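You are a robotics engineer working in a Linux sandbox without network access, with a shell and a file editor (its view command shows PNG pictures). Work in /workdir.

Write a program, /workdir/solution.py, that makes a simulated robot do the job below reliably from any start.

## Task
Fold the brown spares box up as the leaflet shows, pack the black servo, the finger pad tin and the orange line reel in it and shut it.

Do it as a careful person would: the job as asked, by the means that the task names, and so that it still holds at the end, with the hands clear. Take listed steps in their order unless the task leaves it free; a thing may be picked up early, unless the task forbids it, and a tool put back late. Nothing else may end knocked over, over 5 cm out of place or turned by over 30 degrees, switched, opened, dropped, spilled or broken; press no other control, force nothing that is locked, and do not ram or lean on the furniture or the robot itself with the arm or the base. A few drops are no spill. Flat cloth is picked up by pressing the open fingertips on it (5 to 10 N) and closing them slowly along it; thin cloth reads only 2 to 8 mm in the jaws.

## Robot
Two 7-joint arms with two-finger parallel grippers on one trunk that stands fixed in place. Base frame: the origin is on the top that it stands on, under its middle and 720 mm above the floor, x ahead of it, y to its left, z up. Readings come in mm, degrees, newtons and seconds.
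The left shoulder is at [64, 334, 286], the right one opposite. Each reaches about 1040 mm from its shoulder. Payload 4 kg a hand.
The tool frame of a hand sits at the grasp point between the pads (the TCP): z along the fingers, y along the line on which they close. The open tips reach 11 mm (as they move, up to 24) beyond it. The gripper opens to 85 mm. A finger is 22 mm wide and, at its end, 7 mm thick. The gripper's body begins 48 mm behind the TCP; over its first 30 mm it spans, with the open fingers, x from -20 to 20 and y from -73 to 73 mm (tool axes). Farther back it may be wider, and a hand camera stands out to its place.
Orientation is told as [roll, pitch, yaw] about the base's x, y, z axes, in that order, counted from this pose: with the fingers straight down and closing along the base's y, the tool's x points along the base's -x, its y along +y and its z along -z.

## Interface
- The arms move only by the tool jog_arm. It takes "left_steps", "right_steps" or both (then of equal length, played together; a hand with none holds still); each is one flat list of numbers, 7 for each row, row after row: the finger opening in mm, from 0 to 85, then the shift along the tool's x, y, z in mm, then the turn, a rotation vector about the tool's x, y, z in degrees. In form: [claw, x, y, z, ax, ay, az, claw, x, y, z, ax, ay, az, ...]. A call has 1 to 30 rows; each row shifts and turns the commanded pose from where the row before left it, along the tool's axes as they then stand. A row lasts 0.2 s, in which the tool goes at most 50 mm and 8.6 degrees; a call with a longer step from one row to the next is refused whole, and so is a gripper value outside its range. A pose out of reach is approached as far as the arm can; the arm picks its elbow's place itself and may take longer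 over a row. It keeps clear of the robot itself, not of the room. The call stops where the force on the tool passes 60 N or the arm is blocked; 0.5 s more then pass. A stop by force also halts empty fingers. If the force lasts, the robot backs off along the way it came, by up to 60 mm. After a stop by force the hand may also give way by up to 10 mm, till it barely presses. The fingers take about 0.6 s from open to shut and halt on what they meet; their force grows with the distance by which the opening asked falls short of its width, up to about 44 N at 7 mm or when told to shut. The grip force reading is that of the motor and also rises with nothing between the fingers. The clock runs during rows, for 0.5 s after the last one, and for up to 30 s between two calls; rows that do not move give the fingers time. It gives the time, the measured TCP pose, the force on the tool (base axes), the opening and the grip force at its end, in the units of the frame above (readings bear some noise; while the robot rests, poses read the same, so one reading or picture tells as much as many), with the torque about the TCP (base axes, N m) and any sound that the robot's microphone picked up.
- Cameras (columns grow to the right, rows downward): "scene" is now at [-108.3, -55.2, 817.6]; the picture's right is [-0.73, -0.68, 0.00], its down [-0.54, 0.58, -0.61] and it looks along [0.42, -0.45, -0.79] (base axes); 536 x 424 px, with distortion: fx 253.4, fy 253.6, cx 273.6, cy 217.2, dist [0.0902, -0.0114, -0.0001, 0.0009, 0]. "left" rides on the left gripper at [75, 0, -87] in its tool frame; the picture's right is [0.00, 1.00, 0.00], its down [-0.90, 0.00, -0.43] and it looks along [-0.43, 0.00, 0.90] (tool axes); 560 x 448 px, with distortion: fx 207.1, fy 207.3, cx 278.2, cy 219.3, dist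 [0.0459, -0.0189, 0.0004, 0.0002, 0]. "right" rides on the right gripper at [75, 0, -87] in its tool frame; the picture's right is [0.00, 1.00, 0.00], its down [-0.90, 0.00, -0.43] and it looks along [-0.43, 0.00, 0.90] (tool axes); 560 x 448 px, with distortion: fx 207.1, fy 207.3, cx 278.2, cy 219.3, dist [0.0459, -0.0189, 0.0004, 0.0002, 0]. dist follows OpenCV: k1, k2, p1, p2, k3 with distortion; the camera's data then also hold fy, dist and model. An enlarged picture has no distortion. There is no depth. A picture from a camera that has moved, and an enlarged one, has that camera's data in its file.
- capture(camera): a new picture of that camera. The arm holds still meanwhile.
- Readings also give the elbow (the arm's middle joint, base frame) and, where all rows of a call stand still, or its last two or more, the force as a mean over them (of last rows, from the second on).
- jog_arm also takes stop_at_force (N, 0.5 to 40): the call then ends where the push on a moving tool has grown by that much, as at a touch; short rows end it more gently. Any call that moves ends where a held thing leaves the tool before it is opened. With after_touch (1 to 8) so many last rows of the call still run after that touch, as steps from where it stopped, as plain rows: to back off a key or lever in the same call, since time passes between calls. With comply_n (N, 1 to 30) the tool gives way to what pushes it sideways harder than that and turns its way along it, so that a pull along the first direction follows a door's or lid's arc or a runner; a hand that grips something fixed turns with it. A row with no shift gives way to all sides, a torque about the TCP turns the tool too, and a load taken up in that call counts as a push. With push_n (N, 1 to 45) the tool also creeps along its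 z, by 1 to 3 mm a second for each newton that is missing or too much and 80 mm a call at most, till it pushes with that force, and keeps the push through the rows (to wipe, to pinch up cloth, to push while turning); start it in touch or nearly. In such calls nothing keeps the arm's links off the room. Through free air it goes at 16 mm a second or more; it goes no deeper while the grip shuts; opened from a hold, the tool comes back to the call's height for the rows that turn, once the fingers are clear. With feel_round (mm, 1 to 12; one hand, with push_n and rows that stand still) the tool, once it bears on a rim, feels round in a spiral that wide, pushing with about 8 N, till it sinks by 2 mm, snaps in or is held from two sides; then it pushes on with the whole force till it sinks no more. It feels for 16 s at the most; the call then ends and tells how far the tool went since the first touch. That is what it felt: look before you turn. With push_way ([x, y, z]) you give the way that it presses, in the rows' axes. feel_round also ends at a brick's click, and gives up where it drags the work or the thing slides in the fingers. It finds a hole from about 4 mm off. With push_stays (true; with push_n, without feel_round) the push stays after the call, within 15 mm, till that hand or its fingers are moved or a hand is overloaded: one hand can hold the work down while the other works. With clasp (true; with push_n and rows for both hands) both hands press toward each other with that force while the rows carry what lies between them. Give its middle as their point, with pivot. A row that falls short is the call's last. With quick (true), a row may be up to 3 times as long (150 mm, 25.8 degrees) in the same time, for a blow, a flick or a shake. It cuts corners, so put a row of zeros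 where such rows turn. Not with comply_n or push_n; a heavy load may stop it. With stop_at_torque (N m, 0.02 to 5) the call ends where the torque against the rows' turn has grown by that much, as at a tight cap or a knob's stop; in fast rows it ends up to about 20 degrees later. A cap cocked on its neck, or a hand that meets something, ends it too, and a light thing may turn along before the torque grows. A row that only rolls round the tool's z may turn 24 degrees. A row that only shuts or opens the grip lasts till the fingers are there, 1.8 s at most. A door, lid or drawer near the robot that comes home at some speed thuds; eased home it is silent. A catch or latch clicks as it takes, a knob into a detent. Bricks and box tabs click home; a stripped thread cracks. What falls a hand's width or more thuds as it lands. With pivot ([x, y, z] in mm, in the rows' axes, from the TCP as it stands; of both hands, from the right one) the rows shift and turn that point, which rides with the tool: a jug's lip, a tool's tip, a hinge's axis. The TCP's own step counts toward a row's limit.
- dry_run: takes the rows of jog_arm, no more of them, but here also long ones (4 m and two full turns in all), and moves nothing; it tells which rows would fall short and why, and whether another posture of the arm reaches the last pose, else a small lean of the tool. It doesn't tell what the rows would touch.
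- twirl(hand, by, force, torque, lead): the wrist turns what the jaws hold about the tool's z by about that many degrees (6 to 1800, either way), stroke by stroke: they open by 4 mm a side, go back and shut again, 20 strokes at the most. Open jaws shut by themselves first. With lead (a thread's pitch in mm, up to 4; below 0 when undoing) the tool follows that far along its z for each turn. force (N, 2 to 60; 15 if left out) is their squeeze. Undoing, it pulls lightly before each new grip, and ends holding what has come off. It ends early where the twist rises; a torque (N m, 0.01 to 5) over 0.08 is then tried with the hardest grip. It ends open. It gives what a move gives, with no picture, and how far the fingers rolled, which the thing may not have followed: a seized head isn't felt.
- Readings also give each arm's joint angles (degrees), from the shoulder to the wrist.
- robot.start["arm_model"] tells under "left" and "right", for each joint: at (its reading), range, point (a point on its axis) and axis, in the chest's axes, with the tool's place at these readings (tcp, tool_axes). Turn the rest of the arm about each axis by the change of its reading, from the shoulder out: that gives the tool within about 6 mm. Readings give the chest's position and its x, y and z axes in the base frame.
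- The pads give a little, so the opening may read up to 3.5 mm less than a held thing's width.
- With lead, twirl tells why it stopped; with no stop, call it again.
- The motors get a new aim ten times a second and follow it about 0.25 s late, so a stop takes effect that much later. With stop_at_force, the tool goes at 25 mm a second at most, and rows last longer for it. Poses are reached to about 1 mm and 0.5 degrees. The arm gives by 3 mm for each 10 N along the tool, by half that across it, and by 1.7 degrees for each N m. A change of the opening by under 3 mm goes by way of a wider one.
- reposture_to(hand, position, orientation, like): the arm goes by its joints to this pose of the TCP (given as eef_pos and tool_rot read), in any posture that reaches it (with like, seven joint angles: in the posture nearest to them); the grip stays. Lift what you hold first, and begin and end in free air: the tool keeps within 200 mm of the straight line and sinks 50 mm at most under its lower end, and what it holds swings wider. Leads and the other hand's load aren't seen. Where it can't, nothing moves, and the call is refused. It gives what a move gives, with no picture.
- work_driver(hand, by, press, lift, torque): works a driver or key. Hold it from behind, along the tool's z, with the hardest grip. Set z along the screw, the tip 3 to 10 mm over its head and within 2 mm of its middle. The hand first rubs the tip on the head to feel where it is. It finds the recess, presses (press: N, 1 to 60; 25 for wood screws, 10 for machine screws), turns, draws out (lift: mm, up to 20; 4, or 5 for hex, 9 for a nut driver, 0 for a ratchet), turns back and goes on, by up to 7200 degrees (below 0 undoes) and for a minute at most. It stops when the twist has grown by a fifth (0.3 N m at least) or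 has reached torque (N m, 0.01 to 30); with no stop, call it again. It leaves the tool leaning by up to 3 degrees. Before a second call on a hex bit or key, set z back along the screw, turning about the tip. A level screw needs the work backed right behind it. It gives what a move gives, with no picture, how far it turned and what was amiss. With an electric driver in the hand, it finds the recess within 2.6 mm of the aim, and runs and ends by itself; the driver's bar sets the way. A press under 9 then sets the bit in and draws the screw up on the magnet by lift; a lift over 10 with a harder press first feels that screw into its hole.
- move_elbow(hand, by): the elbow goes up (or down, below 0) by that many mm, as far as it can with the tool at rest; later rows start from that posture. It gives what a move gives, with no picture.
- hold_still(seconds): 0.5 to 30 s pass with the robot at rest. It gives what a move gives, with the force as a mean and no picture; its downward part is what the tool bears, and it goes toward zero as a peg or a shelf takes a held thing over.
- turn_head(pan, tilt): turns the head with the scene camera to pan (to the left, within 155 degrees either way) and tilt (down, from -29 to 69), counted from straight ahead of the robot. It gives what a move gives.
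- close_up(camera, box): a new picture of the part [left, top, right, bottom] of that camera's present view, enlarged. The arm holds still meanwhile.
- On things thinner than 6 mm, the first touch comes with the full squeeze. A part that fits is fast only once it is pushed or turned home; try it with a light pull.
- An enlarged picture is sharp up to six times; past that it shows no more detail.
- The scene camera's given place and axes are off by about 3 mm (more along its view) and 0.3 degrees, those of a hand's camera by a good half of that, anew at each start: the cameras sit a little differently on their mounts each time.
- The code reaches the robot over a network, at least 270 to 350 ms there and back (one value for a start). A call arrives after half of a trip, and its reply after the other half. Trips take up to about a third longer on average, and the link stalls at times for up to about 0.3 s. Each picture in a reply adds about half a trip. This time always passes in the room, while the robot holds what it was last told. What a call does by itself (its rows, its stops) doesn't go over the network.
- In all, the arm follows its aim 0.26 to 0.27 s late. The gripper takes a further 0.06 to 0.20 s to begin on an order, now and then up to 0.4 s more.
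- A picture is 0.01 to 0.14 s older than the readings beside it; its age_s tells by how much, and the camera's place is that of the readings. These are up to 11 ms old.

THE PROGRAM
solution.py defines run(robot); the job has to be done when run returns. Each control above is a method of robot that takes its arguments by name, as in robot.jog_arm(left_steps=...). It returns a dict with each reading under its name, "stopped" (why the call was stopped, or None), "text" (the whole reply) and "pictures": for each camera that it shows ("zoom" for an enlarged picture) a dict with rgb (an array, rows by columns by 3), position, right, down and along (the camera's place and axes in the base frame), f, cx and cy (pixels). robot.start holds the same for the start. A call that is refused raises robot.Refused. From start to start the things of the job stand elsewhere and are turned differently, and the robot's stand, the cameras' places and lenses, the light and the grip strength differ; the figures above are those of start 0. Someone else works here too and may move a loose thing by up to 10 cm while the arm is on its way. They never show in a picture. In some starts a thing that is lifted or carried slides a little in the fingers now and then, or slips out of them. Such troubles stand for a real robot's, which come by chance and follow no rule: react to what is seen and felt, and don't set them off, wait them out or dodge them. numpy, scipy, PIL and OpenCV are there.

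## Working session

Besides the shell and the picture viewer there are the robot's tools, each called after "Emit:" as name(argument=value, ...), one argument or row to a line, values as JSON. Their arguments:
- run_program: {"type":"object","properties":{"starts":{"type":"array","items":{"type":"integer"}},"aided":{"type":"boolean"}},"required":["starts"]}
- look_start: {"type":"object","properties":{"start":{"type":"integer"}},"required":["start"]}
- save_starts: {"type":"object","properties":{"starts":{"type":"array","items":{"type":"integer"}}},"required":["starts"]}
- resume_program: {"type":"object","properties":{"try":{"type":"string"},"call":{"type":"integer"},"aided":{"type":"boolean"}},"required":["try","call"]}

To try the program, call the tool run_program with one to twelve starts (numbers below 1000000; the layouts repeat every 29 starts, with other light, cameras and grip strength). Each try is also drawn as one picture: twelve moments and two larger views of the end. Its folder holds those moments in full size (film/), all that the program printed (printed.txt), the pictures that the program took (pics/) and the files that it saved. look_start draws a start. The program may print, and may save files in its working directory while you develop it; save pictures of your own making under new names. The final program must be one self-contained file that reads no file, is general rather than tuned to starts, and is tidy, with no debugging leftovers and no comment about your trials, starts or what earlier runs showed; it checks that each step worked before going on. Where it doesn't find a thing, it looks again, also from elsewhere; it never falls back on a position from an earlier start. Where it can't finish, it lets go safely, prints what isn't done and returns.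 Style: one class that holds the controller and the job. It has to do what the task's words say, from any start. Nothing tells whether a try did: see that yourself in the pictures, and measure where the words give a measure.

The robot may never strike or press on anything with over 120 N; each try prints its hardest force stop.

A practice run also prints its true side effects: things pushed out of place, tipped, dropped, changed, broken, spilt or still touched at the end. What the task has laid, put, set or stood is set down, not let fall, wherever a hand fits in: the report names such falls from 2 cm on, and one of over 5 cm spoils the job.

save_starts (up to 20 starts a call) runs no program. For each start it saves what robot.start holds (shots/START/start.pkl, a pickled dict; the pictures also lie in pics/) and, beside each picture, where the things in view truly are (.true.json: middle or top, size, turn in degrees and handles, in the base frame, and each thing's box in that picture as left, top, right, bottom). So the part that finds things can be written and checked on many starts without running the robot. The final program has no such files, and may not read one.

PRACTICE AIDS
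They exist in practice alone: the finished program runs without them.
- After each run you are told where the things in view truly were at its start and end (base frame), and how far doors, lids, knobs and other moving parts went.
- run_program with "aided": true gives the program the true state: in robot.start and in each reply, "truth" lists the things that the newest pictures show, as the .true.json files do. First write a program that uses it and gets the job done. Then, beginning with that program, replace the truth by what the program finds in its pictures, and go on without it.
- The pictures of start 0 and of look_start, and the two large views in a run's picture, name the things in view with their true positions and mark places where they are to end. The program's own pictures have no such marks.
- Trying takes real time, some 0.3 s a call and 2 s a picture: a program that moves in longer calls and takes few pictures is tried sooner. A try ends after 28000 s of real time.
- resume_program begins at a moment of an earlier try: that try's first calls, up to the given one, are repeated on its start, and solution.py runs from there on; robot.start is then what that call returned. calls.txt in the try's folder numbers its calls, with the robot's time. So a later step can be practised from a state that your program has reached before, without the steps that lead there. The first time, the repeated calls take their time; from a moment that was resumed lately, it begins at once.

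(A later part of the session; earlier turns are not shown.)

```bash
cd /workdir; cat src/e_move.py src/f_carry.py
```

```text
    # ------------------------------------------------------------------ moving

    def call(self, name, **arguments):
        reply = getattr(self.robot, name)(**arguments)
        self.reply = reply if "left_eef_pos" in reply else self.reply
        self.clicks += str(reply.get("heard")).count("click")
        self.bumped |= "passed its limit" in str(reply.get("stopped"))
        return reply

    def pose(self, hand):
        turned = Rotation.from_euler("xyz", self.reply[hand + "_tool_rot"], degrees=True).as_matrix()
        return vec(*self.reply[hand + "_eef_pos"]), turned @ DOWN

    def force(self, hand):
        return vec(*self.reply[hand + "_wrist_force"])

    def settle(self, *hands):
        """After a move that was cut short, takes the measured poses as the aims."""
        for hand in hands:
            self.aim[hand] = Aim(*self.pose(hand), self.aim[hand].width)

    def chain(self, hand, angles):
        """The TCP, the tool's axes, the joints' places and the Jacobian at these joint angles."""
        model = self.arm_model[hand]
        R, shift, points, axes = np.eye(3), self.chest, [], []
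        for angle, at, point, axis in zip(angles, model["at"], np.array(model["point"]), np.array(model["axis"])):
            points.append(R @ point + shift)
            axes.append(R @ unit(axis))
            R = R @ turn(axis, angle - at)
            shift = points[-1] - R @ point
        p = R @ model["tcp"] + shift
        return p, R @ np.transpose(model["tool_axes"]), np.array(points), np.r_[np.cross(axes, p - points).T, np.transpose(axes)]

    def give(self, hand):
        """The matrix that tells how far a hand yields, where it now is, to a force on it."""
        _, R, _, J = self.chain(hand, self.reply[hand + "_joint angles"])
        return 1e-6 * J[:3] @ J[:3].T + .16 * np.eye(3) + .12 * np.outer(R[:, 2], R[:, 2])

    def shifted(self, hand, shift, step=45):
        aim = self.aim[hand]
        return aim._replace(p=aim.p + shift, step=step)

    def rows(self, hand, way):
        """The rows that lead a hand through these aims, each with the aim that it reaches."""
        p, R = self.aim[hand][:2]
        rows = []
        for aim in way:
            twist = Rotation.from_matrix(R.T @ aim.R).as_rotvec()
            n = int(np.ceil(max(1, np.linalg.norm(aim.p - p) / aim.step, np.degrees(np.linalg.norm(twist)) / 8.4)))
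            shift, part = (aim.p - p) / n, Rotation.from_rotvec(twist / n).as_matrix()
            for _ in range(n):
                row = [aim.width, *(shift @ R), *np.degrees(twist / n)]
                p, R = p + shift, R @ part
                rows.append((row, Aim(p, R, aim.width)))
        return rows

    def move(self, ways, **options):
        """Leads the hands through their lists of aims, together; tells whether they got through."""
        rows = {hand: self.rows(hand, way) for hand, way in ways.items()}
        count = max(map(len, rows.values()))
        for part in rows.values():
            last = part[-1][1]
            part += [([last.width] + [0] * 6, last)] * (count - len(part))
        for first in range(0, count, 30):
            parts = {hand: part[first:first + 30] for hand, part in rows.items()}
            self.call("jog_arm", **options,
                      **{hand + "_steps": [float(x) for row, _ in part for x in row] for hand, part in parts.items()})
            self.aim.update({hand: part[-1][1] for hand, part in parts.items()})
            if self.reply["stopped"]:
                self.settle(*HANDS)
                return False
            for hand in filter(self.fell_short, rows):
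                self.barred.append((hand, self.aim[hand].p - WRIST_TO_TCP * self.aim[hand].R[:, 2]))
                self.scores.clear()
                self.settle(*rows)
                return False
        return True

    def fell_short(self, hand):
        """Whether the last call could not bring a hand to its aim."""
        told = any(key.startswith(hand + " hand out of reach") and "short by" in str(value) for key, value in self.reply.items())
        return told or np.linalg.norm(self.pose(hand)[0] - self.aim[hand].p) > 12 + 2 * np.linalg.norm(self.force(hand))

    def must_move(self, ways):
        if not self.move(ways):
            raise Setback(f"a move ended early ({self.reply['stopped'] or 'out of reach'})")

    def slip_to(self, hand, aim):
        """Goes on to an aim also where the robot halts because the card has slid between the fingers."""
        for _ in range(3):
            if self.move({hand: [aim]}) or "held thing" not in str(self.reply["stopped"]):
                break
        if self.reply["stopped"]:
            raise Setback(f"a move ended early ({self.reply['stopped']})")

    def polar(self, hand, aim):
        """A pose as bearing, distance and height of the wrist from the shoulder, heading and lean."""
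        span = aim.p - WRIST_TO_TCP * aim.R[:, 2] - self.shoulder[hand]
        bearing = np.degrees(np.arctan2(span[1], span[0]))
        local = turn(Z, -bearing) @ aim.R
        lean = -unit(local[:2, 2]) * np.degrees(np.arccos(np.clip(-local[2, 2], -1, 1)))
        heading, roll = -heading_of(self.tool_turn(0.0, lean).T @ local), self.posture(hand, aim.p, aim.R)[2]
        return vec(bearing, np.hypot(*span[:2]), span[2], roll + wrap(heading - roll), *lean)

    def from_polar(self, hand, q):
        flat = q.reshape(-1, 6)
        about = turn(Z, flat[:, 0])
        R = about @ self.tool_turn(flat[:, 3], flat[:, 4:])
        p = self.shoulder[hand] + about[..., 0] * flat[:, 1:2] + flat[:, 2:3] * Z + WRIST_TO_TCP * R[..., 2]
        return p.reshape(*q.shape[:-1], 3), R.reshape(*q.shape[:-1], 3, 3)

    def air_gaps(self, hand, p, R, width, *others):
        """The clearances of an arm in free air, one for each kind of obstacle, with the other arm at these aims.

        What is carried also keeps away from the table's open edge.
        """
        balls, ease = self.arm_shape(hand, p, R, width)
        gaps = [ease + 10, *self.room_gaps(hand, balls), balls[..., :4, 2].min(-1) - 40]
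        if self.carrying and self.carrying[0] == hand:
            gaps.append(np.maximum(self.table_gaps(p)[..., 3] / 8 + 10, 9))
        if self.angles:
            gaps.append(self.card_gap((balls[..., :14, :] - self.place[0]) @ self.place[1], self.angles))
        gaps += [self.ball_gap(balls, self.arm_shape(OTHER[hand], *other[:3])[0]) - 8 for other in others]
        return np.stack(gaps, -1)

    def arms_apart(self, hand, aim, other):
        return self.ball_gap(self.arm_shape(hand, *aim[:3])[0], self.arm_shape(OTHER[hand], *other[:3])[0])

    def route(self, hand, start, goal, other):
        """Aims that lead a hand through free air to its goal, or None."""
        a, b = self.polar(hand, start), self.polar(hand, goal)
        width = max(start.width, goal.width)
        ends = [self.air_gaps(hand, *aim[:2], width, other) for aim in (start, goal)]
        if ends[1].min() < -12 or self.arms_apart(hand, goal, other) < 2:
            return None
        t = np.linspace(0, 1, 25)
        rise = 5 * (np.abs(b - a) / (6, 45, 45, 8, 8, 8)).max() * t[:, None]
        need = np.minimum(np.minimum(ends[0] + rise, ends[1] + rise[::-1]) - 3, np.minimum(ends[0].min() + rise, ends[1].min() + rise[::-1]).clip(9, 22))
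        bumps = np.stack([np.interp(t, (0, .25, .75, 1), weights) for weights in ((0, 1, 0, 0), (0, 0, 1, 0))], 1)
        line, rng = a + t[:, None] * (b - a), np.random.default_rng(2)
        bend, best = np.zeros((1, 2, 6)), None
        for spread in (1, .6, 3, 1.5, .6, .3, 0):
            q = line + bumps @ bend
            lack = np.maximum(need - self.air_gaps(hand, *self.from_polar(hand, q), width, other), 0).max((1, 2))
            cost = lack + (np.abs(np.diff(q, axis=1)) / (6, 45, 45, 8, 8, 8)).max(2).sum(1) / 3
            k = np.argmin(cost)
            best = (lack[k], q[k], bend[k])
            if lack[k] < 1:
                break
            noise = rng.normal(size=(120, 1, 6)) + .6 * rng.normal(size=(120, 2, 6))
            noise[0] = 0
            bend = bend[k] + spread * noise * (14, 60, 60, 25, 10, 10) * rng.uniform(.3, 1, (120, 1, 1))
        if best[0] > 14:
            return None
        q = best[1]
        effort = np.r_[0, np.cumsum(1e-6 + self.efforts(*self.from_polar(hand, q)))]
        marks = np.linspace(0, effort[-1], int(effort[-1]) + 2)[1:]
        p, R = self.from_polar(hand, np.stack([np.interp(marks, effort, column) for column in q.T], 1))
        return [Aim(*pose, goal.width, 49) for pose in zip(p, R)]

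    @staticmethod
    def efforts(p, R):
        """How many rows the stretches between these poses take."""
        angles = np.degrees(Rotation.from_matrix(np.swapaxes(R[:-1], 1, 2) @ R[1:]).magnitude())
        return np.maximum(np.linalg.norm(np.diff(p, axis=0), axis=1) / 44, angles / 7.8)

    def aside(self, hand, *others):
        """A pose out of the way for a hand, on its own side, with the other arm at these aims."""
        q = np.array(list(itertools.product(np.arange(-96, 97, 12), (320, 400, 480), (170, 260, 330),
                                            (-70, 0, 70), [0], [0])), float)
        p, R = self.from_polar(hand, q)
        gap = self.air_gaps(hand, p, R, self.aim[hand].width, *others).min(-1)
        far = (np.abs(q - self.polar(hand, self.aim[hand])) / (6, 45, 45, 8, 8, 8)).max(1)
        apart = np.min([np.linalg.norm((p - other.p)[:, :2], axis=1) for other in others], 0)
        across = np.maximum(250 - p[:, 1] * np.sign(self.shoulder[hand][1]), 0)
        k = np.argmin(far / 2 + across / 12 - np.minimum(gap, 40) - np.minimum(apart, 350) / 12)
        return Aim(p[k], R[k], self.aim[hand].width)

    def plans(self, goals):
        """Orders of single moves that may bring the hands to their goals, the shortest first."""
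        for order in itertools.permutations(goals):
            if len(order) == 2 or self.arms_apart(order[0], goals[order[0]], self.aim[OTHER[order[0]]]) > 70:
                yield [(hand, goals[hand]) for hand in order]
        for order in itertools.permutations(goals):
            hand, other = order[0], OTHER[order[0]]
            yield [(other, self.aside(other, self.aim[hand], goals[hand]))] + [(h, goals[h]) for h in order]
        for order in itertools.permutations(goals):
            hand, other = order[0], OTHER[order[0]]
            away = self.aside(other, goals[hand])
            yield [(hand, self.aside(hand, self.aim[other], away)), (other, away)] + [(h, goals[h]) for h in order]

    def bring(self, goals):
        """Brings one hand or both through free air to these aims; a hand that is in the way goes aside."""
        for plan in self.plans(goals):
            aims, legs = dict(self.aim), []
            for hand, goal in plan:
                way = self.route(hand, aims[hand], goal, aims[OTHER[hand]])
                if way is None:
                    break
                aims[hand] = goal
                legs += [{hand: part} for part in self.portions(way)]
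            else:
                for leg in legs:
                    self.must_move(leg)
                    self.raise_elbows()
                return
        raise Setback("no free way for the arms")

    @staticmethod
    def portions(way, most=14):
        count = -(-len(way) // most)
        return [way[k * len(way) // count:(k + 1) * len(way) // count] for k in range(count)]

    def raise_elbows(self):
        """Puts an elbow that has drifted sideways back on top, where the clearances count on it."""
        for hand in HANDS:
            off = self.posture(hand, *self.pose(hand))[1] - self.reply[hand + "_elbow"]
            if np.linalg.norm(off) > 80:
                self.call("move_elbow", hand=hand, by=float(off[2] + 30))

    def loaded(self, hand, aim, force, step=5):
        """The aim at which a hand that stands at this aim's pose bears that force; a stretched arm gets less."""
        beyond = self.give(hand) @ force
        return aim._replace(p=aim.p - beyond * min(1, MOST_GIVE / (np.linalg.norm(beyond) + 1e-9)), step=step)

    def bear(self, hand, force):
        """The aim at which a hand that presses on the card comes to bear that force, or as much of it as its arm can."""
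        give, p = self.give(hand), self.pose(hand)[0]
        beyond = p - self.aim[hand].p - give @ self.force(hand) + np.outer(np.linspace(1, .4, 25), give @ force)
        return self.aim[hand]._replace(p=p - beyond[np.argmax(np.linalg.norm(beyond, axis=1) < MOST_GIVE)], step=3)

    def press(self, hand, held, force):
        """The aims that bring a hand down on the card with that force."""
        return [held._replace(p=held.p + 6 * Z, step=30), self.loaded(hand, held, force * Z, 6)]

    def lift_off(self, *hands):
        """Lifts these hands straight up and clear, one after the other."""
        ways, wait = {}, 0
        for hand in hands:
            p = self.pose(hand)[0]
            ways[hand] = [self.aim[hand]] * wait + [self.aim[hand]._replace(p=vec(*p[:2], z), step=step)
                                                    for z, step in ((p[2] + 10, 14), (max(100, p[2] + 55), 25))]
            wait = len(self.rows(hand, ways[hand]))
        self.must_move(ways)

    def pinch(self, hand, width=0.0):
        """Shuts the fingers on the card where they stand, or opens them that wide."""
        self.pinching = None if width else hand
        self.must_move({hand: [self.aim[hand]._replace(width=width)]})

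    # ------------------------------------------------------------------ carrying the things

    def grip_poses(self, name, centres, headings, lean):
        """Tool poses that hold a thing which stands at these places, and their clearances by hand."""
        R = turn(Z, headings + 180.0) @ turn(Y, lean) @ DOWN
        tilt = np.radians(abs(lean))
        p = centres + (5 + 9 * np.cos(tilt) + 11 * np.sin(tilt)) * Z - 12 * R[..., 2]
        width = ITEMS[name][0]
        balls = self.hand_balls(p, R, width)
        near = self.card_gap((balls - self.place[0]) @ self.place[1], self.angles)
        for other, (centre, _) in self.items.items():
            if other != name:
                away = np.linalg.norm((balls[:, :2] - centre)[..., :2], axis=-1).min(1)
                near = np.minimum(near, away - ITEMS[other][1] - 13)
        gaps = {}
        for hand in HANDS:
            shape, ease = self.arm_shape(hand, p[:, None] + np.outer((0, 75), Z), R[:, None], width)
            gaps[hand] = np.minimum(np.minimum(ease, self.room_gap(hand, shape)).min(1), 2 * near + 8)
        return p, R, gaps

    def plan_carry(self, name, spots, costs):
        """The best hand to take a thing and set it on one of these spots, with both poses and where it ends; or None."""
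        centre, yaw = self.items[name]
        headings = yaw + np.arange(0, 360, 90 if name == SERVO else 20)
        crosswise = np.sin(np.radians(headings - yaw)) ** 2 * (name == SERVO)
        centres = centre - 5 * np.outer(crosswise, turn(Z, yaw)[:, 1])
        spot, heading = np.array(list(itertools.product(range(len(spots)), np.arange(0, 360, 30 if len(spots) > 1 else 10)))).T
        best = (0.0, None)
        for lean in (0.0, 14.0, -14.0, 28.0, -28.0, 42.0, -42.0):
            p, R, take = self.grip_poses(name, centres, headings, lean)
            q, Q, leave = self.grip_poses(name, spots[spot], heading, lean)
            for hand in HANDS:
                there = (np.linalg.norm(p + 75 * Z - self.aim[hand].p, axis=1) < 60) & (self.twists(R, self.aim[hand].R) < 12)
                takes = np.minimum(take[hand], 30) + 12 * there * (take[hand] > 5) - 15 * crosswise - 99 * (take[hand] <= 0)
                i = np.argmax(takes)
                swing = np.abs(wrap(heading - headings[i])) / 60
                worths = np.minimum(leave[hand], 30) + takes[i] - costs[spot] - swing - (lean / 8) ** 2 + 100
                j = np.argmax(worths * (leave[hand] > 0))
                if min(take[hand][i], leave[hand][j]) > 0 and worths[j] > best[0]:
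                    best = (worths[j], (hand, Aim(p[i], R[i]), Aim(q[j], Q[j]), (spots[spot[j]], yaw + heading[j] - headings[i])))
        return best[1]

    @staticmethod
    def twists(R, other):
        """The angles between tool axes."""
        return np.degrees(np.arccos(np.clip(((R * other).sum((-1, -2)) - 1) / 2, -1, 1)))

    def carry(self, name, spots, costs):
        """Takes a thing and sets it on the best of these spots; tells whether a hand reaches both."""
        hand = None
        for _ in range(5):
            plan = self.plan_carry(name, spots, costs)
            if plan is None:
                return False
            take, leave, end = plan[1:]
            above = Aim(take.p + 75 * Z, take.R, ITEMS[name][0])
            if hand == plan[0] and np.linalg.norm(above.p - self.aim[hand].p) < 30 and self.twists(above.R, self.aim[hand].R) < 25:
                break
            hand = plan[0]
            self.bring({hand: above})
            views = self.look(hand)
            if not self.find_item(name, views):
                del self.items[name]
                self.seek_items(views + self.look("scene"))
                hand = None
        else:
            raise Setback(f"the {name} did not stay where it was seen")
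        self.must_move({hand: [above, above._replace(p=take.p + 26 * Z, step=25)]})
        self.move({hand: [take._replace(width=above.width, step=5)]}, stop_at_force=5)
        if self.pose(hand)[0][2] > take.p[2] + 4:
            raise Lost(f"the fingers did not get round the {name}")
        self.carrying = hand, name, take
        del self.items[name]
        self.must_move({hand: [take]})
        self.check_grip()
        self.move({hand: [self.shifted(hand, 75 * Z, 25)]})
        self.carry_to(leave)
        self.set_down(leave.p[2])
        self.items[name], views = end, self.look(hand)
        if not self.find_item(name, views):
            del self.items[name]
            raise Lost(f"the {name} was not seen where it was set down")
        self.review(views)
        return True

    def check_grip(self):
        """Makes sure that what is carried is still in the hand; else notes where it was lost."""
        hand, name, _ = self.carrying
        if self.reply[hand + "_gripper_width"] < 8 or "held thing" in str(self.reply["stopped"]):
            self.carrying, self.fallen[name] = None, self.pose(hand)[0]
            raise Lost(f"the {name} is not in the hand")

    def carry_to(self, aim):
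        self.check_grip()
        try:
            self.bring({self.carrying[0]: aim._replace(p=aim.p + 75 * Z)})
        finally:
            self.check_grip()

    def set_down(self, height):
        """Lowers what is carried till it is felt to stand, with the TCP about at that height, and lets go."""
        hand, name, _ = self.carrying
        self.move({hand: [self.shifted(hand, (height + 22 - self.aim[hand].p[2]) * Z, 25)]})
        self.check_grip()
        self.move({hand: [self.shifted(hand, -30 * Z, 2.5)]}, stop_at_force=4)
        self.note("set down", hand)
        self.carrying = None
        if name in self.fallen:
            self.fallen[name] = self.aim[hand].p
        self.slip_to(hand, self.aim[hand]._replace(width=ITEMS[name][0]))
        self.lift_off(hand)

    def room_for(self, points, paths):
        """How far points on the table are from where the flat blank goes on these slide paths."""
        origin, axes = self.from_slide(np.concatenate(paths))
        local = np.einsum("kij,nki->nkj", axes, points[:, None] - origin)[..., :2]
        return np.linalg.norm(local - np.clip(local, (-141, -200), (141, 371)), axis=-1).min(1)

    def park(self, name, paths):
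        """Sets a thing on a free spot of the table, off these slide paths."""
        spots = self.table_grid(0.0, 30.0).reshape(-1, 3)
        spots = spots[(self.table_gaps(spots).min(-1) > 55) & (self.leaflet_gap(spots) > 80) & (self.trunk_gap(spots) > 70)]
        for other, (centre, _) in self.items.items():
            spots = spots[np.linalg.norm(spots - centre, axis=1) > (105 if other != name else 0)]
        room = self.room_for(spots, paths)
        far = np.linalg.norm(spots - paths[-1][-1] * (1, 1, 0), axis=1) + np.linalg.norm(spots - self.items[name][0], axis=1) / 2
        costs = np.maximum(110 - room, 0) / 3 + np.maximum(130 - self.table_gaps(spots)[:, 3], 0) / 6 + far / 40
        order = [k for k in np.argsort(costs) if room[k] > 78][:240:3]
        if not order or not self.carry(name, spots[order], costs[order]):
            raise Setback(f"no free spot was found for the {name}")

    def clear_way(self, paths, later):
        """Takes the loose things off these slide paths and, where it can, off the later ones too."""
        for name in ITEMS:
            if not self.is_inside(name) and self.room_for(self.items[name][0][None], paths)[0] < 64:
                for count in range(len(later), -1, -1):
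                    try:
                        self.park(name, paths + later[:count])
                        break
                    except Setback as error:
                        if self.carrying or isinstance(error, Lost) or name not in self.items or not count:
                            raise

    def is_inside(self, name):
        return "front wall" in self.done and np.abs((self.items[name][0] - self.place[0]) @ self.place[1]).max() < 80

    def spot_for(self, name):
        return self.place[0] + self.place[1] @ PACKED[name]

    def review(self, views):
        """Looks whether the packed things still lie on their spots."""
        for name in list(self.packed):
            if self.spot_item(name, views) and np.linalg.norm(self.items[name][0] - self.spot_for(name)) > 22:
                self.packed.remove(name)

    def pack(self):
        """Sets the things in the box. One that no hand can bring there at once is first set down nearer;
        one that has fallen in is taken up again and set down, unless no hand fits round it."""
        for _ in range(9):
            name = next((name for name in ITEMS if name not in self.packed), None)
            if name is None:
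                return
            carried = self.carry(name, self.spot_for(name)[None], np.zeros(1))
            if self.is_inside(name):
                self.packed.add(name)
            elif not carried:
                self.park(name, [self.as_slide(self.place)[None]])
        raise Setback("the things did not stay in the box")
```

```bash
cd /workdir; cat src/g_drag.py src/g_place.py
```

```text
    # ------------------------------------------------------------------ sliding the blank

    @staticmethod
    def as_slide(place):
        """A place of the box as x and y of the middle of the blank, and its turn."""
        origin, axes = place
        return vec(*(origin + 85 * axes[:, 1])[:2], heading_of(axes))

    @staticmethod
    def from_slide(q):
        axes = turn(Z, q[..., 2].ravel()).reshape(*q.shape[:-1], 3, 3)
        return q * (1, 1, 0) - 85 * axes[..., 1], axes

    def rim(self, angles, spacing=30):
        """Points along the edges of all panels, in the box frame."""
        points = []
        for name, (R, t) in self.panel_frames(angles).items():
            outline = np.array([(x, y, CARD / 2) for x, y in PANELS[name][3]])
            for a, b in zip(outline, np.roll(outline, 1, 0)):
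                points += list(np.linspace(a, b, int(np.linalg.norm(b - a) / spacing) + 1, endpoint=False) @ R.T + t)
        return np.array(points)

    def blank_gap(self, q, rim):
        """Least distance of the blank, at these slide places, from the leaflet, the table's edges and the trunk."""
        origin, axes = self.from_slide(q)
        points = origin[..., None, :] + rim @ np.swapaxes(axes, -1, -2)
        trunk = np.where(rim[:, 2] > 5, self.trunk_gap(points) + 8, 99)
        edges = (self.table_gaps(points) + (0, 0, 0, 80)).min(-1)
        return np.minimum.reduce([self.leaflet_gap(points), edges, trunk]).min(-1)

    def slide_path(self, start, goal, done):
        """Slide places that lead the blank to its goal, clear of the room, and how much clearance they lack."""
        rim, t, rng = self.rim(self.angles_after(done), 45), np.linspace(0, 1, 25), np.random.default_rng(3)
        goal = vec(*goal[:2], start[2] + wrap(goal[2] - start[2]))
        ends = self.blank_gap(np.array([start, goal]), rim)
        rise = np.linalg.norm((goal - start) * (1, 1, 3)) / 8
        need = np.minimum.reduce([ends[0] - 2 + rise * t, ends[1] - 2 + rise * (1 - t), 0 * t + 25])
        bumps = np.stack([np.interp(t, (0, .25, .75, 1), weights) for weights in ((0, 1, 0, 0), (0, 0, 1, 0))], 1)
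        line, bend = start + t[:, None] * (goal - start), np.zeros((1, 2, 3))
        for spread in (1, .5, .25, 0):
            q = line + bumps @ bend
            lack = np.maximum(need - self.blank_gap(q, rim), 0).max(1)
            k = np.argmin(lack + np.linalg.norm(np.diff(q, axis=1) * (1, 1, 3), axis=2).sum(1) / 25)
            if lack[k] < 1:
                break
            noise = rng.normal(size=(60, 1, 3)) + .6 * rng.normal(size=(60, 2, 3))
            noise[0] = 0
            bend = bend[k] + spread * noise * (45, 45, 10 * bool(done))
        return q[k], lack[k]

    def handles(self):
        """Tool poses, in the box frame, that pinch a wall which stands up."""
        poses = []
        for name in ("right side", "left side"):
            if name in self.done:
                point, out = vec(*PANELS[name][1], 26), vec(*PANELS[name][2], 0)
                along = np.cross(Z, out)
                for station, flip, lean in itertools.product((-45, 0, 45), (90, -90), np.linspace(-42, 42, 7)):
                    R = self.tool_turn(np.degrees(np.arctan2(out[1], out[0])) + flip, lean * along[:2])
                    poses.append((point + (station - .5 * lean) * along - TIP[2] * R[:, 2], R, (lean / 20) ** 2))
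        p, R, cost = map(np.array, zip(*poses))
        free = self.card_gap(self.hand_balls(p, R, 36), self.angles, ("right side", "left side")) > 0
        return p[free], R[free], cost[free]

    def slide_poses(self, hand, path):
        """Ways for a hand to take the blank along a path: by a wall, or by a fingertip while all is flat."""
        origin, axes = self.from_slide(path)
        if self.done:
            p, R, cost = self.handles()
            return origin + np.einsum("kij,nj->nki", axes, p), axes @ R[:, None], cost
        spots = [(x, y, CARD) for x in (-50, 0, 50) for y in (-60, 0, 60, 190, 270)]
        ways = list(itertools.product(spots, (-90, 0, 90), (-40, -20, 0, 20, 40), (-25, 0, 25)))
        spot, style = np.array([way[0] for way in ways]), np.array([way[1:] for way in ways], float)
        at = origin + np.einsum("kij,nj->nki", axes, spot)
        span = at - self.shoulder[hand]
        bearing = np.degrees(np.arctan2(span[..., 1], span[..., 0]))
        R = turn(Z, bearing.ravel()).reshape(*bearing.shape, 3, 3) @ self.tool_turn(style[:, 0], style[:, 1:])[:, None]
        return at + self.tip_offset(R), R, (np.hypot(*style[:, 1:].T) / 12) ** 2 + np.abs(spot[:, 1] - 40) / 30

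    def plan_slide(self, path):
        """The hand and its poses that take the blank farthest along a path in one go."""
        best = (0, None, None, None)
        for hand in HANDS:
            p, R, cost = self.slide_poses(hand, path)
            margin, alive = np.full(len(p), 30.0), np.arange(len(p))
            for k in range(len(path)):
                balls, ease = self.arm_shape(hand, p[alive, k][:, None] + np.outer((0, 60), Z), R[alive, k][:, None], 30)
                margin[alive] = np.minimum(margin[alive], np.minimum(ease, self.room_gap(hand, balls)).min(1))
                alive = alive[margin[alive] > 5]
                if not len(alive):
                    break
                i = alive[np.argmax((margin - cost)[alive])]
                worth = 40 * k + margin[i] - cost[i] - np.linalg.norm(p[i, 0] - self.aim[hand].p) / 60
                if k and (best[1] is None or worth > best[0]):
                    best = (worth, hand, p[i, :k + 1], R[i, :k + 1])
        return best[1:]

    def slide(self, hand, p, R):
        """Takes hold of the blank and slides it through these poses; tells whether it was still there to take."""
        width, before = 36.0 if self.done else 0.0, self.place
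        above, way = Aim(p[0] + 60 * Z, R[0], width), [Aim(*pose) for pose in zip(p, R)]
        goals = {hand: above}
        if min(self.arms_apart(hand, aim, self.aim[OTHER[hand]]) for aim in way) < 50 or self.aim[OTHER[hand]].p[2] < 150:
            goals[OTHER[hand]] = self.aside(OTHER[hand], above, *way)
        self.bring(goals)
        self.find_box([hand])
        shift = self.place[0] + self.place[1] @ ((p[0] - before[0]) @ before[1]) - p[0]
        if np.linalg.norm(shift) > 15:
            return False
        way = [aim._replace(p=aim.p + shift * (1 - k / len(way)), step=20) for k, aim in enumerate(way)]
        if self.done:
            self.must_move({hand: [way[0]._replace(p=way[0].p + 50 * Z, width=width)] + [way[0]._replace(width=w) for w in (width, 16, 8)]})
            self.pinch(hand)
            self.must_move({hand: way[1:]})
            self.pinch(hand, width)
        else:
            self.must_move({hand: self.press(hand, way[0], 10)})
            down = self.aim[hand].p - way[0].p
            self.must_move({hand: [aim._replace(p=aim.p + down, step=14) for aim in way[1:]]})
        self.lift_off(hand)
        return True

    def slide_to(self, goal, names, later):
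        """Slides the blank to a slide place, in as many goes as it takes till these steps can be done there."""
        for _ in range(10):
            now = self.as_slide(self.place)
            goal = vec(*goal[:2], goal[2] if self.done else now[2])
            near = self.travel(now, goal) < 9
            if near or self.travel(now, goal) < 60 and self.steps_at(now, self.done, 6.0)[0][:len(names)] == names:
                self.clear_way([now[None]], later)
                return
            path = self.slide_path(now, goal, self.done)[0]
            self.clear_way([path], later)
            length = np.r_[0, np.cumsum(self.travel(path[:-1], path[1:]))]
            marks = np.linspace(0, length[-1], int(length[-1] / 24) + 2)
            path = np.stack([np.interp(marks, length, column) for column in path.T], 1)
            hand, p, R = self.plan_slide(path)
            if hand is None:
                break
            if self.slide(hand, p, R):
                self.relocate(path[len(p) - 1])
                self.find_box([hand])
        raise Setback("the blank could not be slid to where both hands reach it")

    # ------------------------------------------------------------------ choosing where to work

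    def step_for(self, name, done):
        """The ways to do a step, with all the card standing that may stand by then."""
        key = name, bool(done)
        if key not in self.steps:
            stage = next(k for k, names in enumerate(STAGES) if name in names)
            angles = self.angles_after([other for names in STAGES[:stage + 1] for other in names if other != name and done])
            build = {"front wall": self.front_step, "back wall": self.back_step, "lid": self.lid_step}
            self.steps[key] = build[name](angles) if name in build else (self.ear_step if "ear" in name else self.flap_step)(name, angles)
        return self.steps[key]

    @staticmethod
    def angles_after(done):
        """The angles at which the panels stand after these steps."""
        angles = {}
        for name in done:
            angles.update(FOLDED[name])
        return angles

    @staticmethod
    def next_steps(done):
        """The steps of which any may come next."""
        return next(([name for name in names if name not in done] for names in STAGES if set(names) - set(done)), [])

    def score_at(self, name, q, done):
        """How well a step can be done at a slide place; below zero it cannot."""
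        key = (name, bool(done), *q.round(1))
        if key not in self.scores:
            before, after = (self.rim(self.angles_after(steps), 60) for steps in (done, done + [name] * (name != "lid")))
            rising = after[:, 2] > 5
            free = self.blank_gap(q, np.r_[before[rising] + 20 * Z, after[rising]]) > 8
            self.scores[key] = self.rate_step(self.step_for(name, done), self.from_slide(q), 0.0)[0] if free else -99.0
        return self.scores[key]

    def steps_at(self, q, done, enough):
        """The steps that can be done in a row at a slide place, and the least of their scores."""
        names, least = [], 35.0
        while True:
            name = next((n for n in self.next_steps(done + names) if self.score_at(n, q, done + names) >= enough), None)
            if name is None:
                return names, least
            least = min(least, self.score_at(name, q, done + names))
            names.append(name)

    def candidates(self, now, done):
        """Slide places near both arms where the blank is clear of the room, the nearer ones likelier first.

        While all is flat the blank can only be shifted, not turned.
        """
        rng = np.random.default_rng(4)
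        q = rng.uniform((40, -620, -180), (620, 480, 180), (40000 if done else 4000, 3))
        q[:, 2] = q[:, 2] if done else now[2]
        q = q[np.maximum(*(np.linalg.norm(q[:, :2] - s[:2], axis=1) for s in self.shoulder.values())) < 880]
        luck, rim = rng.uniform(.4, 1, len(q)), self.rim(self.angles_after(done), 60)
        for part in (rim[::13], rim[::4], rim):
            free = self.blank_gap(q, part) > 20
            q, luck = q[free], luck[free]
        return q[np.argsort(self.travel(now, q) * luck)]

    @staticmethod
    def travel(a, b):
        """How far the blank's ends go between two slide places."""
        return np.hypot(np.linalg.norm((b - a)[..., :2], axis=-1), 3 * wrap((b - a)[..., 2]))

    def good_places(self, now, done, waiting):
        """Tries slide places from a list till enough are rated, and varies the best; gives them with their steps, the best first."""
        found, rng, rim = [], np.random.default_rng(5), self.rim(self.angles_after(done), 60)

        def consider(q):
            for enough in (8.0, 1.0):
                names, least = self.steps_at(q, done, enough)
                if names:
                    travel = self.travel(now, q)
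                    worth = 12 * len(names) + min(least, 20) - 40 * (least < 8) + min(self.blank_gap(q, rim), 40) / 5
                    found.append((worth - travel / 30 - 10 * (travel > 0), q, names))
                    found.sort(key=lambda entry: -entry[0])
                    return

        begun = len(self.scores)
        for q in waiting:
            consider(q)
            if found and len(self.scores) - begun > (450 if found[0][0] > 10 else 1200):
                break
        for _ in range(40 if found else 0):
            q = found[rng.integers(min(3, len(found)))][1] + rng.normal(size=3) * (18, 18, 6 * bool(done))
            if self.blank_gap(q, rim) > 20:
                consider(q)
        return [entry[1:] for entry in found[:8] + found[8::6]]

    def places(self, now, done):
        """Up to three choices, far apart, of where to do the next steps: the slide path to that place, and those steps."""
        offered = []

        def is_new(q):
            return len(offered) < 3 and all(self.travel(q, other) > 250 for other in offered)

        waiting = filter(is_new, [now, *self.candidates(now, done)])
        for _ in range(3):
            for q, names in self.good_places(now, done, waiting):
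                if is_new(q):
                    path, lack = self.slide_path(now, q, done)
                    if lack < 8:
                        offered.append(q)
                        yield path, names

    def plan_work(self, now, done, effort):
        """The slide paths and the steps at the end of each, for all that is left to do; None if there is no way."""
        if not self.next_steps(done):
            return []
        for path, names in self.places(now, done):
            rest = self.plan_work(path[-1], done + names, effort)
            if rest is not None:
                return [(path, names)] + rest
            if len(self.scores) > effort:
                break
        return None
```

```bash
cd /workdir; cat src/h_fold.py src/i_job.py
```

```text
    # ------------------------------------------------------------------ folding

    def posed(self, p, R, step=45.0):
        """The aim for a tool pose that is given in the box frame."""
        return Aim(self.place[0] + self.place[1] @ p, self.place[1] @ R, 0.0, step)

    def take_up(self, name):
        """Chooses how to do a step here, brings both hands over it and looks where the box now is.

        Gives the pushing hand, the holding hand, and the push and the hold in the box frame.
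        """
        step = self.step_for(name, self.done)
        for _ in range(3):
            score, hand, i, j = self.rate_step(step, self.place, 0.0)
            if score < 0:
                raise Setback(f"the hands cannot both reach the {name}")
            push, hold = ({key: value[k] for key, value in ways.items() if np.ndim(value)}
                          for ways, k in ((step["push"], i), (step["hold"], j)))
            goals = {hand: (push["p"][0], push["R"][0]), OTHER[hand]: (hold["p"][0] + HOVER * Z, hold["R"][0])}
            self.bring({h: self.posed(*pose) for h, pose in goals.items()})
            self.find_box(HANDS)
            if all(np.linalg.norm(self.posed(*pose).p - self.aim[h].p) < 14 for h, pose in goals.items()):
                self.expect(name)
                return hand, OTHER[hand], push, hold
        raise Setback("the box did not stay where it was seen")

    def expect(self, name):
        """Sets the guesses for the next look: the step has worked, has got part of the way, or has done nothing."""
        now, before, after = self.guesses[0], self.angles_after(self.done), self.angles_after(self.done + [name])
        changed = {panel: (before.get(panel, 0), angle) for panel, angle in after.items() if before.get(panel) != angle}
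        worked, partly = ({**now, **{panel: a + share * (b - a) for panel, (a, b) in changed.items()}} for share in (1, .52))
        self.guesses = [worked, *(self.outcomes(name, worked) or [partly]), now]

    @staticmethod
    def outcomes(name, angles):
        panels, others = OUTCOMES.get(name, ((), ()))
        return [{**angles, **dict(zip(panels, other))} for other in others]

    def feel_edge(self, hand, held, edge, R, out, squeeze, room=9):
        """Sets the fingertips on the table and pushes them against the card.

        Gives how far its edge is from where it was thought, and how much farther than reckoned the hand has to aim for a force.
        """
        holder, found, slack = OTHER[hand], np.zeros(3), 0.0

        def at(r, force, step):
            return self.loaded(hand, Aim(edge + found + (r - slack) * out, R), force, step)

        self.must_move({holder: self.press(holder, held, 38), hand: [Aim(edge + (room + 2) * out + 8 * Z, R, 0, 25), at(room, 6 * Z, 4)]})
        for _ in range(3):
            if self.force(hand)[2] > 3:
                break
            found[2] -= 2
            self.must_move({hand: [at(room, 6 * Z, 4)]})
        self.note("down", hand, holder)
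        level = self.pose(hand)[0][2] - edge[2]
        brace = self.bear(holder, 38 * Z - .6 * squeeze * out)
        way = [at(0, 5 * Z + out, 4)]
        for _ in range(4):
            self.must_move({hand: way + [at(0, 4 * Z + squeeze * out, 3)], holder: [self.aim[holder]] * (3 * len(way)) + [brace]})
            self.note("push", hand, holder)
            p, force, way = self.pose(hand)[0], self.force(hand), []
            found += dot(p - edge - found, out) * out
            slack = np.clip(dot(p - self.aim[hand].p - self.give(hand) @ force, out), 0, 6)
            if dot(force, out) > .55 * squeeze:
                return vec(*found[:2], level), slack
        raise Setback("the card's edge was not felt")

    def pry(self, hand, held, crease, R, out, depth, angle, squeeze):
        """Lifts a flap by friction on its edge; gives its crease as it was felt."""
        found, slack = self.feel_edge(hand, held, crease + depth * out, R, out, squeeze)
        crease, way = crease + found, []
        for a in np.radians(np.arange(0, angle + 1, 3)):
            radial, across = np.cos(a) * out + np.sin(a) * Z, np.sin(a) * out - np.cos(a) * Z
            way.append(self.loaded(hand, Aim(crease + (depth - slack) * radial, R), squeeze * radial + min(24 * a, 5) * across, 45))
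        self.must_move({hand: way})
        self.note("pried", hand, OTHER[hand])
        return crease

    def fold_flap(self, name):
        """Pries a side, a wing or the flap up, gets behind its edge and pushes it right over, as it springs half back."""
        hand, holder, push, hold = self.take_up(name)
        most, dwell = next(value for key, value in OVERBEND.items() if name.endswith(key))
        held, depth = self.posed(hold["p"][0], hold["R"][0]), push["depth"]
        out = self.place[1] @ vec(*PANELS[name][2], 0)
        spot, R = self.posed(push["spot"], push["R"][0])[:2]
        crease = self.pry(hand, held, spot + self.tip_offset(R, out), R, out, depth, 36, 18)

        def at(r, z, force=0 * Z, speed=45):
            return self.loaded(hand, Aim(crease + r * out + z * Z, R), force, speed)

        way = [at(depth + 6, .55 * depth, speed=8), at(depth + 6, 3, speed=12), at(depth - 2, 2, 12 * out, 4)]
        for a in np.radians(np.arange(20, 91, 7)):
            way.append(at(depth * np.cos(a), 2 + min(depth * (np.sin(a) - .26), depth - 17), max(12 - 5 * a, 6) * out))
        self.must_move({hand: way, holder: [self.bear(holder, 38 * Z - 5 * out)]})
        self.note("upright", hand, holder)
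        way, radius = [], depth - 12
        for a in np.radians(np.linspace(100, most - 3, 6)):
            force = np.interp(a, np.radians((132, 150)), (6, 20)) if "side" in name else 6
            way.append(at(radius * np.cos(a) + 1.5 * np.sin(a), radius * np.sin(a) + 1.5 - 1.5 * np.cos(a),
                          force * (np.sin(a) * out - np.cos(a) * Z), 8))
        for _ in range(4):
            self.must_move({hand: way})
            corner = self.pose(hand)[0] - crease - 1.5 * Z
            reached = np.degrees(np.arctan2(corner[2], dot(corner, out))) % 360 + 2.3
            self.note(f"over {reached:.1f}", hand, holder)
            if reached > most - 2 or self.force(hand)[2] > 38:
                break
            way = [self.shifted(hand, -min(1.1 * (most - reached), 6) * Z, 4)]
        if dwell:
            self.must_move({hand: [self.aim[hand]] * dwell})
        self.lift_off(hand, holder)

    def sweep_ear(self, name):
        """Sweeps an ear right round, comes back, and nudges its side upright again."""
        hand, holder, push, hold = self.take_up(name)
        way = [self.posed(*pose) for pose in zip(push["path"], push["turns"])]
        self.must_move({holder: self.press(holder, self.posed(hold["p"][0], hold["R"][0]), 30),
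                        hand: [way[0]._replace(step=15)] + way[1:] + way[-1:] * 10})
        self.note("swept", hand, holder)
        wall, out = self.posed(push["p"][-1], push["R"][-1], 20), np.sign(PANELS[name][1][0]) * self.place[1][:, 0]
        self.must_move({hand: way[-2:5:-1] + way[4:0:-3] + [wall._replace(p=wall.p + 20 * out), self.loaded(hand, wall, 6 * out, 6)]})
        self.note("nudged", hand, holder)
        self.must_move({hand: [wall._replace(p=wall.p + 16 * out, step=10)]})
        self.lift_off(hand, holder)

    def roll_front(self, name):
        """Rolls the front strip over the ears, or raises it again if it has sprung back, and locks it."""
        hand, holder, push, hold = self.take_up(name)
        held, out = self.posed(hold["p"][0], hold["R"][0]), -self.place[1][:, 1]
        spot, R = self.posed(push["spot"], push["R"][0])[:2]
        middle = spot + self.tip_offset(R, out)

        def along(marks, speed):
            return [self.loaded(hand, Aim(middle - y * out + z * Z, R), f * out + g * Z, speed) for y, z, f, g in marks]

        if self.angles.get(name, 0) + self.angles.get("wall top", 0) < 20:
            middle = self.pry(hand, held, middle + 149 * out, R, out, 50.2, 38, 14) - 149 * out
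            self.must_move({hand: along(ROLL_START, 6), holder: [self.bear(holder, 38 * Z - 5 * out)]})
            self.note("lifted", hand, holder)
        else:
            self.must_move({holder: self.press(holder, held, 38)})
        way = along(ROLL_AGAIN if self.rolled else ROLL_OVER, 6)
        self.must_move({hand: [way[0]._replace(step=12)] + way[1:6]})
        self.note("upright", hand, holder)
        self.must_move({hand: way[6:]})
        self.note("rolled", hand, holder)
        self.pinch_front(hand, middle - self.tip_offset(R, out), self.place[1] @ push["R"][-1])
        self.lift_off(hand, holder)

    def pinch_front(self, hand, middle, R):
        """Turns the hand across the wall, comes down astride it, pinches the inner wall home and presses the tabs into their slots.

        The tabs jam on the floor unless the pinch is rocked, so that the inner finger draws them up.
        """
        holder, (along, back, _) = OTHER[hand], self.place[1].T

        def astride(y, z, width, force, step=6, rock=0.0):
            tips = middle + self.tip_offset(R) + y * back + z * Z + TIP[2] * R[:, 2]
            rocked = turn(along, rock) @ R
            return self.loaded(hand, Aim(tips - finger_reach(width) * rocked[:, 2], rocked, width), force * Z, step)

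        self.must_move({hand: [astride(*mark) for mark in OVER_WALL]})
        self.note("opened", hand, holder)
        for mark in ASTRIDE:
            self.slip_to(hand, astride(*mark))
        self.note("astride", hand)
        self.must_move({holder: [self.bear(holder, 3 * Z)._replace(step=8)]})
        self.pinching, self.rolled = hand, True
        self.slip_to(hand, astride(-92, 5, 24, 0, 45))
        self.slip_to(hand, self.aim[hand]._replace(width=0.0))
        self.note(f"pinched {self.reply[hand + '_gripper_width']}", hand)
        for _ in range(3):
            for rock in (6.0, -3.0):
                self.slip_to(hand, astride(-93, 5, 0, 0, 45, rock))
                self.note(f"rocked {self.reply[hand + '_gripper_width']}", hand)
            if self.reply[hand + "_gripper_width"] < WALL + 1:
                break
        wall = dot(self.pose(hand)[0] + TIP[2] * self.pose(hand)[1][:, 2] - middle, back)
        self.slip_to(hand, astride(wall, 7, 44, 0))
        self.note("let go", hand)
        self.pinching = None
        self.slip_to(hand, astride(wall, 104, 44, 0, 15))
        self.must_move({hand: [astride(wall, 104, 0, 0)] * 3})
        self.move({hand: [astride(wall, 50, 0, 0, 5)]}, stop_at_force=5)
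        if self.pose(hand)[0][2] < astride(wall, 58, 0, 0).p[2]:
            self.must_move({hand: [astride(wall, 52, 0, 32, 3)]})
        self.note("top", hand)

    def crease_back(self, name):
        """Raises the lid by a wing and holds it up for a while, so that it will bend at the foot of the back wall."""
        hand, holder, push, hold = self.take_up(name)
        way = [self.posed(*pose, 16) for pose in zip(push["path"], push["turns"])]
        self.must_move({holder: self.press(holder, self.posed(hold["p"][0], hold["R"][0]), 28),
                        hand: [way[0]._replace(p=way[0].p + 60 * Z, width=36)] * 2 + [way[0]._replace(width=36)]})
        self.pinch(hand)
        self.must_move({hand: way[1:7] + way[6:7] * 10})
        self.note("raised", hand)
        self.must_move({hand: way[7:]})
        self.pinch(hand, 30)
        self.note("let go", hand)
        self.lift_off(hand, holder)

    def shut_lid(self, name):
        """One hand brings the lid over from behind and clamps it; the other bends the flap in behind the front wall."""
        hand, holder, push, hold = self.take_up(name)
        back = self.place[1][:, 1]
        behind, clamp = ([self.posed(*pose, 16) for pose in zip(push[part], push[part + " turns"])] for part in ("behind", "clamp"))
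        stop, guide = (self.posed(hold["p"][k], hold["R"][k], 20) for k in (0, -1))

        def off(aim, shift, step=20):
            return aim._replace(p=aim.p + shift, step=step)

        def tuck(away, step=5):
            return self.loaded(holder, off(guide, -away * back), -2 * back, step)

        self.must_move({hand: [aim._replace(step=40) for aim in behind[:2]],
                        holder: [off(stop, 35 * Z - 12 * back), off(stop, -10 * back), off(stop, 0 * Z, 5)]})
        self.note("behind", hand, holder)
        for way in (behind[2:8], behind[8:]) if self.angles["lid"] < 25 else (behind[-1:],):
            self.must_move({hand: way})
            self.note("raise", hand, holder)
        self.must_move({hand: [self.loaded(hand, clamp[0], force * Z) for force in (6, 28)]})
        self.note("clamp", hand, holder)
        self.must_move({holder: [self.loaded(holder, stop, -7 * back, 2)]})
        self.note("feel", holder)
        felt = np.clip(dot(self.pose(holder)[0] - stop.p, back), -5, 5)
        guide = off(guide, felt * back)
        self.must_move({holder: [off(stop, -35 * back), off(guide, -50 * back, 30), tuck(20, 10)]})
        self.note("tuck 20", holder)
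        self.must_move({holder: [tuck(0, 4)]})
        self.note("tuck 0", holder)
        self.must_move({hand: [self.loaded(hand, aim, 28 * Z) for aim in clamp[1:] for _ in range(2)],
                        holder: [tuck(0)] * 3 + [tuck(9, 1.5), tuck(25)]})
        self.note("lower", hand, holder)
        top, tucked = off(guide, 22 * back - 3 * Z), self.pose(hand)[0][2] < clamp[-1].p[2]
        self.must_move({holder: [off(guide, -45 * back), off(guide, -45 * back + 60 * Z)]})
        if tucked:
            self.must_move({holder: [off(top, 60 * Z)]})
            self.move({holder: [off(top, 10 * Z, 5)]}, stop_at_force=3.5)
            self.note("felt", hand, holder)
            tucked = self.pose(holder)[0][2] < top.p[2] + 15
        if tucked:
            self.must_move({holder: [self.loaded(holder, top, 12 * Z)] * 10})
            self.note("press", hand, holder)
        self.lift_off(hand, holder)
        if not tucked:
            self.guesses.append(self.guesses.pop(0))
            raise Setback("the flap did not go in behind the front wall")

    def stays(self, name):
        """Whether a step's panel was last seen folded."""
        angle = self.angles.get(name, 0) + self.angles.get("back wall", 0) * (name == "lid")
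        return angle >= next(least for key, least in LEAST_ANGLE.items() if name.endswith(key))

    def fold(self, name):
        """Does a step, and looks whether the card stays as it should; in doubt, and at the shut lid, also from higher up."""
        moves = {"front wall": self.roll_front, "back wall": self.crease_back, "lid": self.shut_lid}
        moves.get(name, self.sweep_ear if "ear" in name else self.fold_flap)(name)
        before, guesses = self.as_slide(self.place), list(self.guesses)
        views = self.find_box(HANDS)
        if "ear" in name and self.angles[name] > 0:
            dragged = int(self.travel(before, self.as_slide(self.place)) > 22)
            self.guesses, self.angles[name] = [guesses[dragged]], guesses[dragged][name]
        if name == "lid" or not self.stays(name) and "ear" not in name:
            self.withdraw()
            self.face(self.place[0])
            self.guesses = guesses
            self.find_box(("scene", *HANDS), views)
        self.note("done " + name)
        if not self.stays(name):
            if name == "back wall":
                self.done = [step for step in self.done if step not in BACK_EARS]
                self.steps, self.scores = {}, {}
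            raise Setback(f"the {name} did not stay folded")
        if name == "front wall" and self.clicks < 2:
            self.clicks += 1
            raise Setback("the tabs were not heard to click home")
        self.done.append(name)
        if name == "back wall":
            self.guesses = [guess for guess in self.guesses if guess.get(name, 0) > 0]
        elif "front wall" not in self.done or "ear" not in name:
            self.guesses = [self.angles_after(self.done)]
            self.angles = {**self.guesses[0], name: self.angles[name]}

    # ------------------------------------------------------------------ the job

    def limber_up(self):
        """Lifts the hands over the leaflet's height, unwinds the wrists and takes the elbows away from the back wall."""
        ways = {}
        for hand, sign in zip(HANDS, (-1, 1)):
            (p, R, *_), shoulder, elbow = self.aim[hand], self.shoulder[hand], vec(*self.reply[hand + "_elbow"])
            p, roll = vec(*p[:2], max(p[2], LEAFLET[3] + 80)), sign * self.reply[hand + "_joint angles"][6]
            away = -np.sign(np.cross(elbow - shoulder, (*self.table[1, :2], 0))[2])
            swing = turn(Z, away * np.clip((PEGS + 70 - self.table_gaps(elbow)[1]) / 5, 0, 10))
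            ways[hand] = [Aim(p, R), Aim(shoulder + swing @ (p - shoulder), swing @ turn(Z, np.clip(roll, -90, 90) - roll) @ R)]
        self.move(ways)
        for _ in range(2):
            self.raise_elbows()

    def survey(self):
        """Finds the table, the leaflet, the blank and the things."""
        if self.table is None:
            views = [self.view(picture) for picture in self.robot.start["pictures"].values()]
            self.find_table(views)
            self.limber_up()
            views += self.look("scene")
        else:
            views = self.look(*HANDS)
            for side in (-300, 300):
                self.face(vec(350, side, 0))
                views += self.look("scene")
        self.find_table(views)
        self.find_leaflet(views)
        views = [self.crop(view) for view in views]
        _, q, _, agreed = self.fit_box(views, self.search_box(views), {}, 4, 1)
        if agreed < .8:
            raise Setback("the blank was not seen")
        self.place = self.from_slide(q)
        self.seek_items(views)

    def work(self):
        """Does all that is left to do."""
        if self.place is None:
            self.survey()
        else:
            if self.bumped:
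                self.face(self.leaflet[0])
                self.find_leaflet([self.view(self.call("capture", camera="scene")["pictures"]["scene"])])
                self.bumped, self.plan, self.scores = False, None, {}
            self.face(self.place[0])
            self.find_box(("scene", *HANDS))
            if len(self.items) < len(ITEMS):
                views = self.look(*HANDS)
                self.review(views)
                self.seek_items(views + self.look("scene"))
        self.plan = self.plan or self.plan_work(self.as_slide(self.place), self.done, len(self.scores) + 20000)
        if self.plan is None:
            raise Setback("no place was found where both hands reach the card")
        packing = next((k for k, (_, names) in enumerate(self.plan) if "back wall" in names), 0)
        for k, (path, names) in enumerate(self.plan):
            names = [name for name in names if name not in self.done]
            if names:
                self.slide_to(path[-1], names, [later for later, _ in self.plan[k + 1:packing + 1]])
            for name in names:
                if name == "back wall":
                    self.pack()
                self.fold(name)

    def let_go(self):
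        """Puts back what is carried, opens a pinch and lifts the hands that are low, the higher one first."""
        if self.carrying:
            self.attempt(lambda: self.carry_to(self.carrying[2]))
        if self.carrying:
            self.attempt(lambda: self.set_down(self.carrying[2].p[2]))
        if self.pinching:
            self.pinch(self.pinching, 30)
        low = sorted((hand for hand in HANDS if self.pose(hand)[0][2] < 95), key=lambda hand: -self.pose(hand)[0][2])
        if low:
            self.lift_off(*low)

    def withdraw(self):
        """Takes both hands away from the box."""
        for hand in HANDS:
            self.bring({hand: self.aside(hand, self.aim[OTHER[hand]], Aim(self.place[0] + 60 * Z, DOWN))})

    def attempt(self, action):
        """Carries out an action; gives what went wrong, or None."""
        try:
            action()
        except (Setback, self.robot.Refused) as error:
            self.note(f"setback: {error}")
            self.plan = self.plan if isinstance(error, Lost) else None
            return str(error)

    def run(self):
        for _ in range(24):
            trouble = self.attempt(self.work)
            self.attempt(self.let_go)
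            if not trouble:
                break
        if self.place is not None:
            self.attempt(self.withdraw)
        if trouble:
            left = [name for names in STAGES for name in names if name not in self.done]
            loose = [name for name in ITEMS if name not in self.packed]
            print(f"Not finished, as {trouble}. Not folded: {', '.join(left) or 'nothing'}. Not packed: {', '.join(loose) or 'nothing'}.")
        else:
            print("The box is folded, packed and shut.")
```

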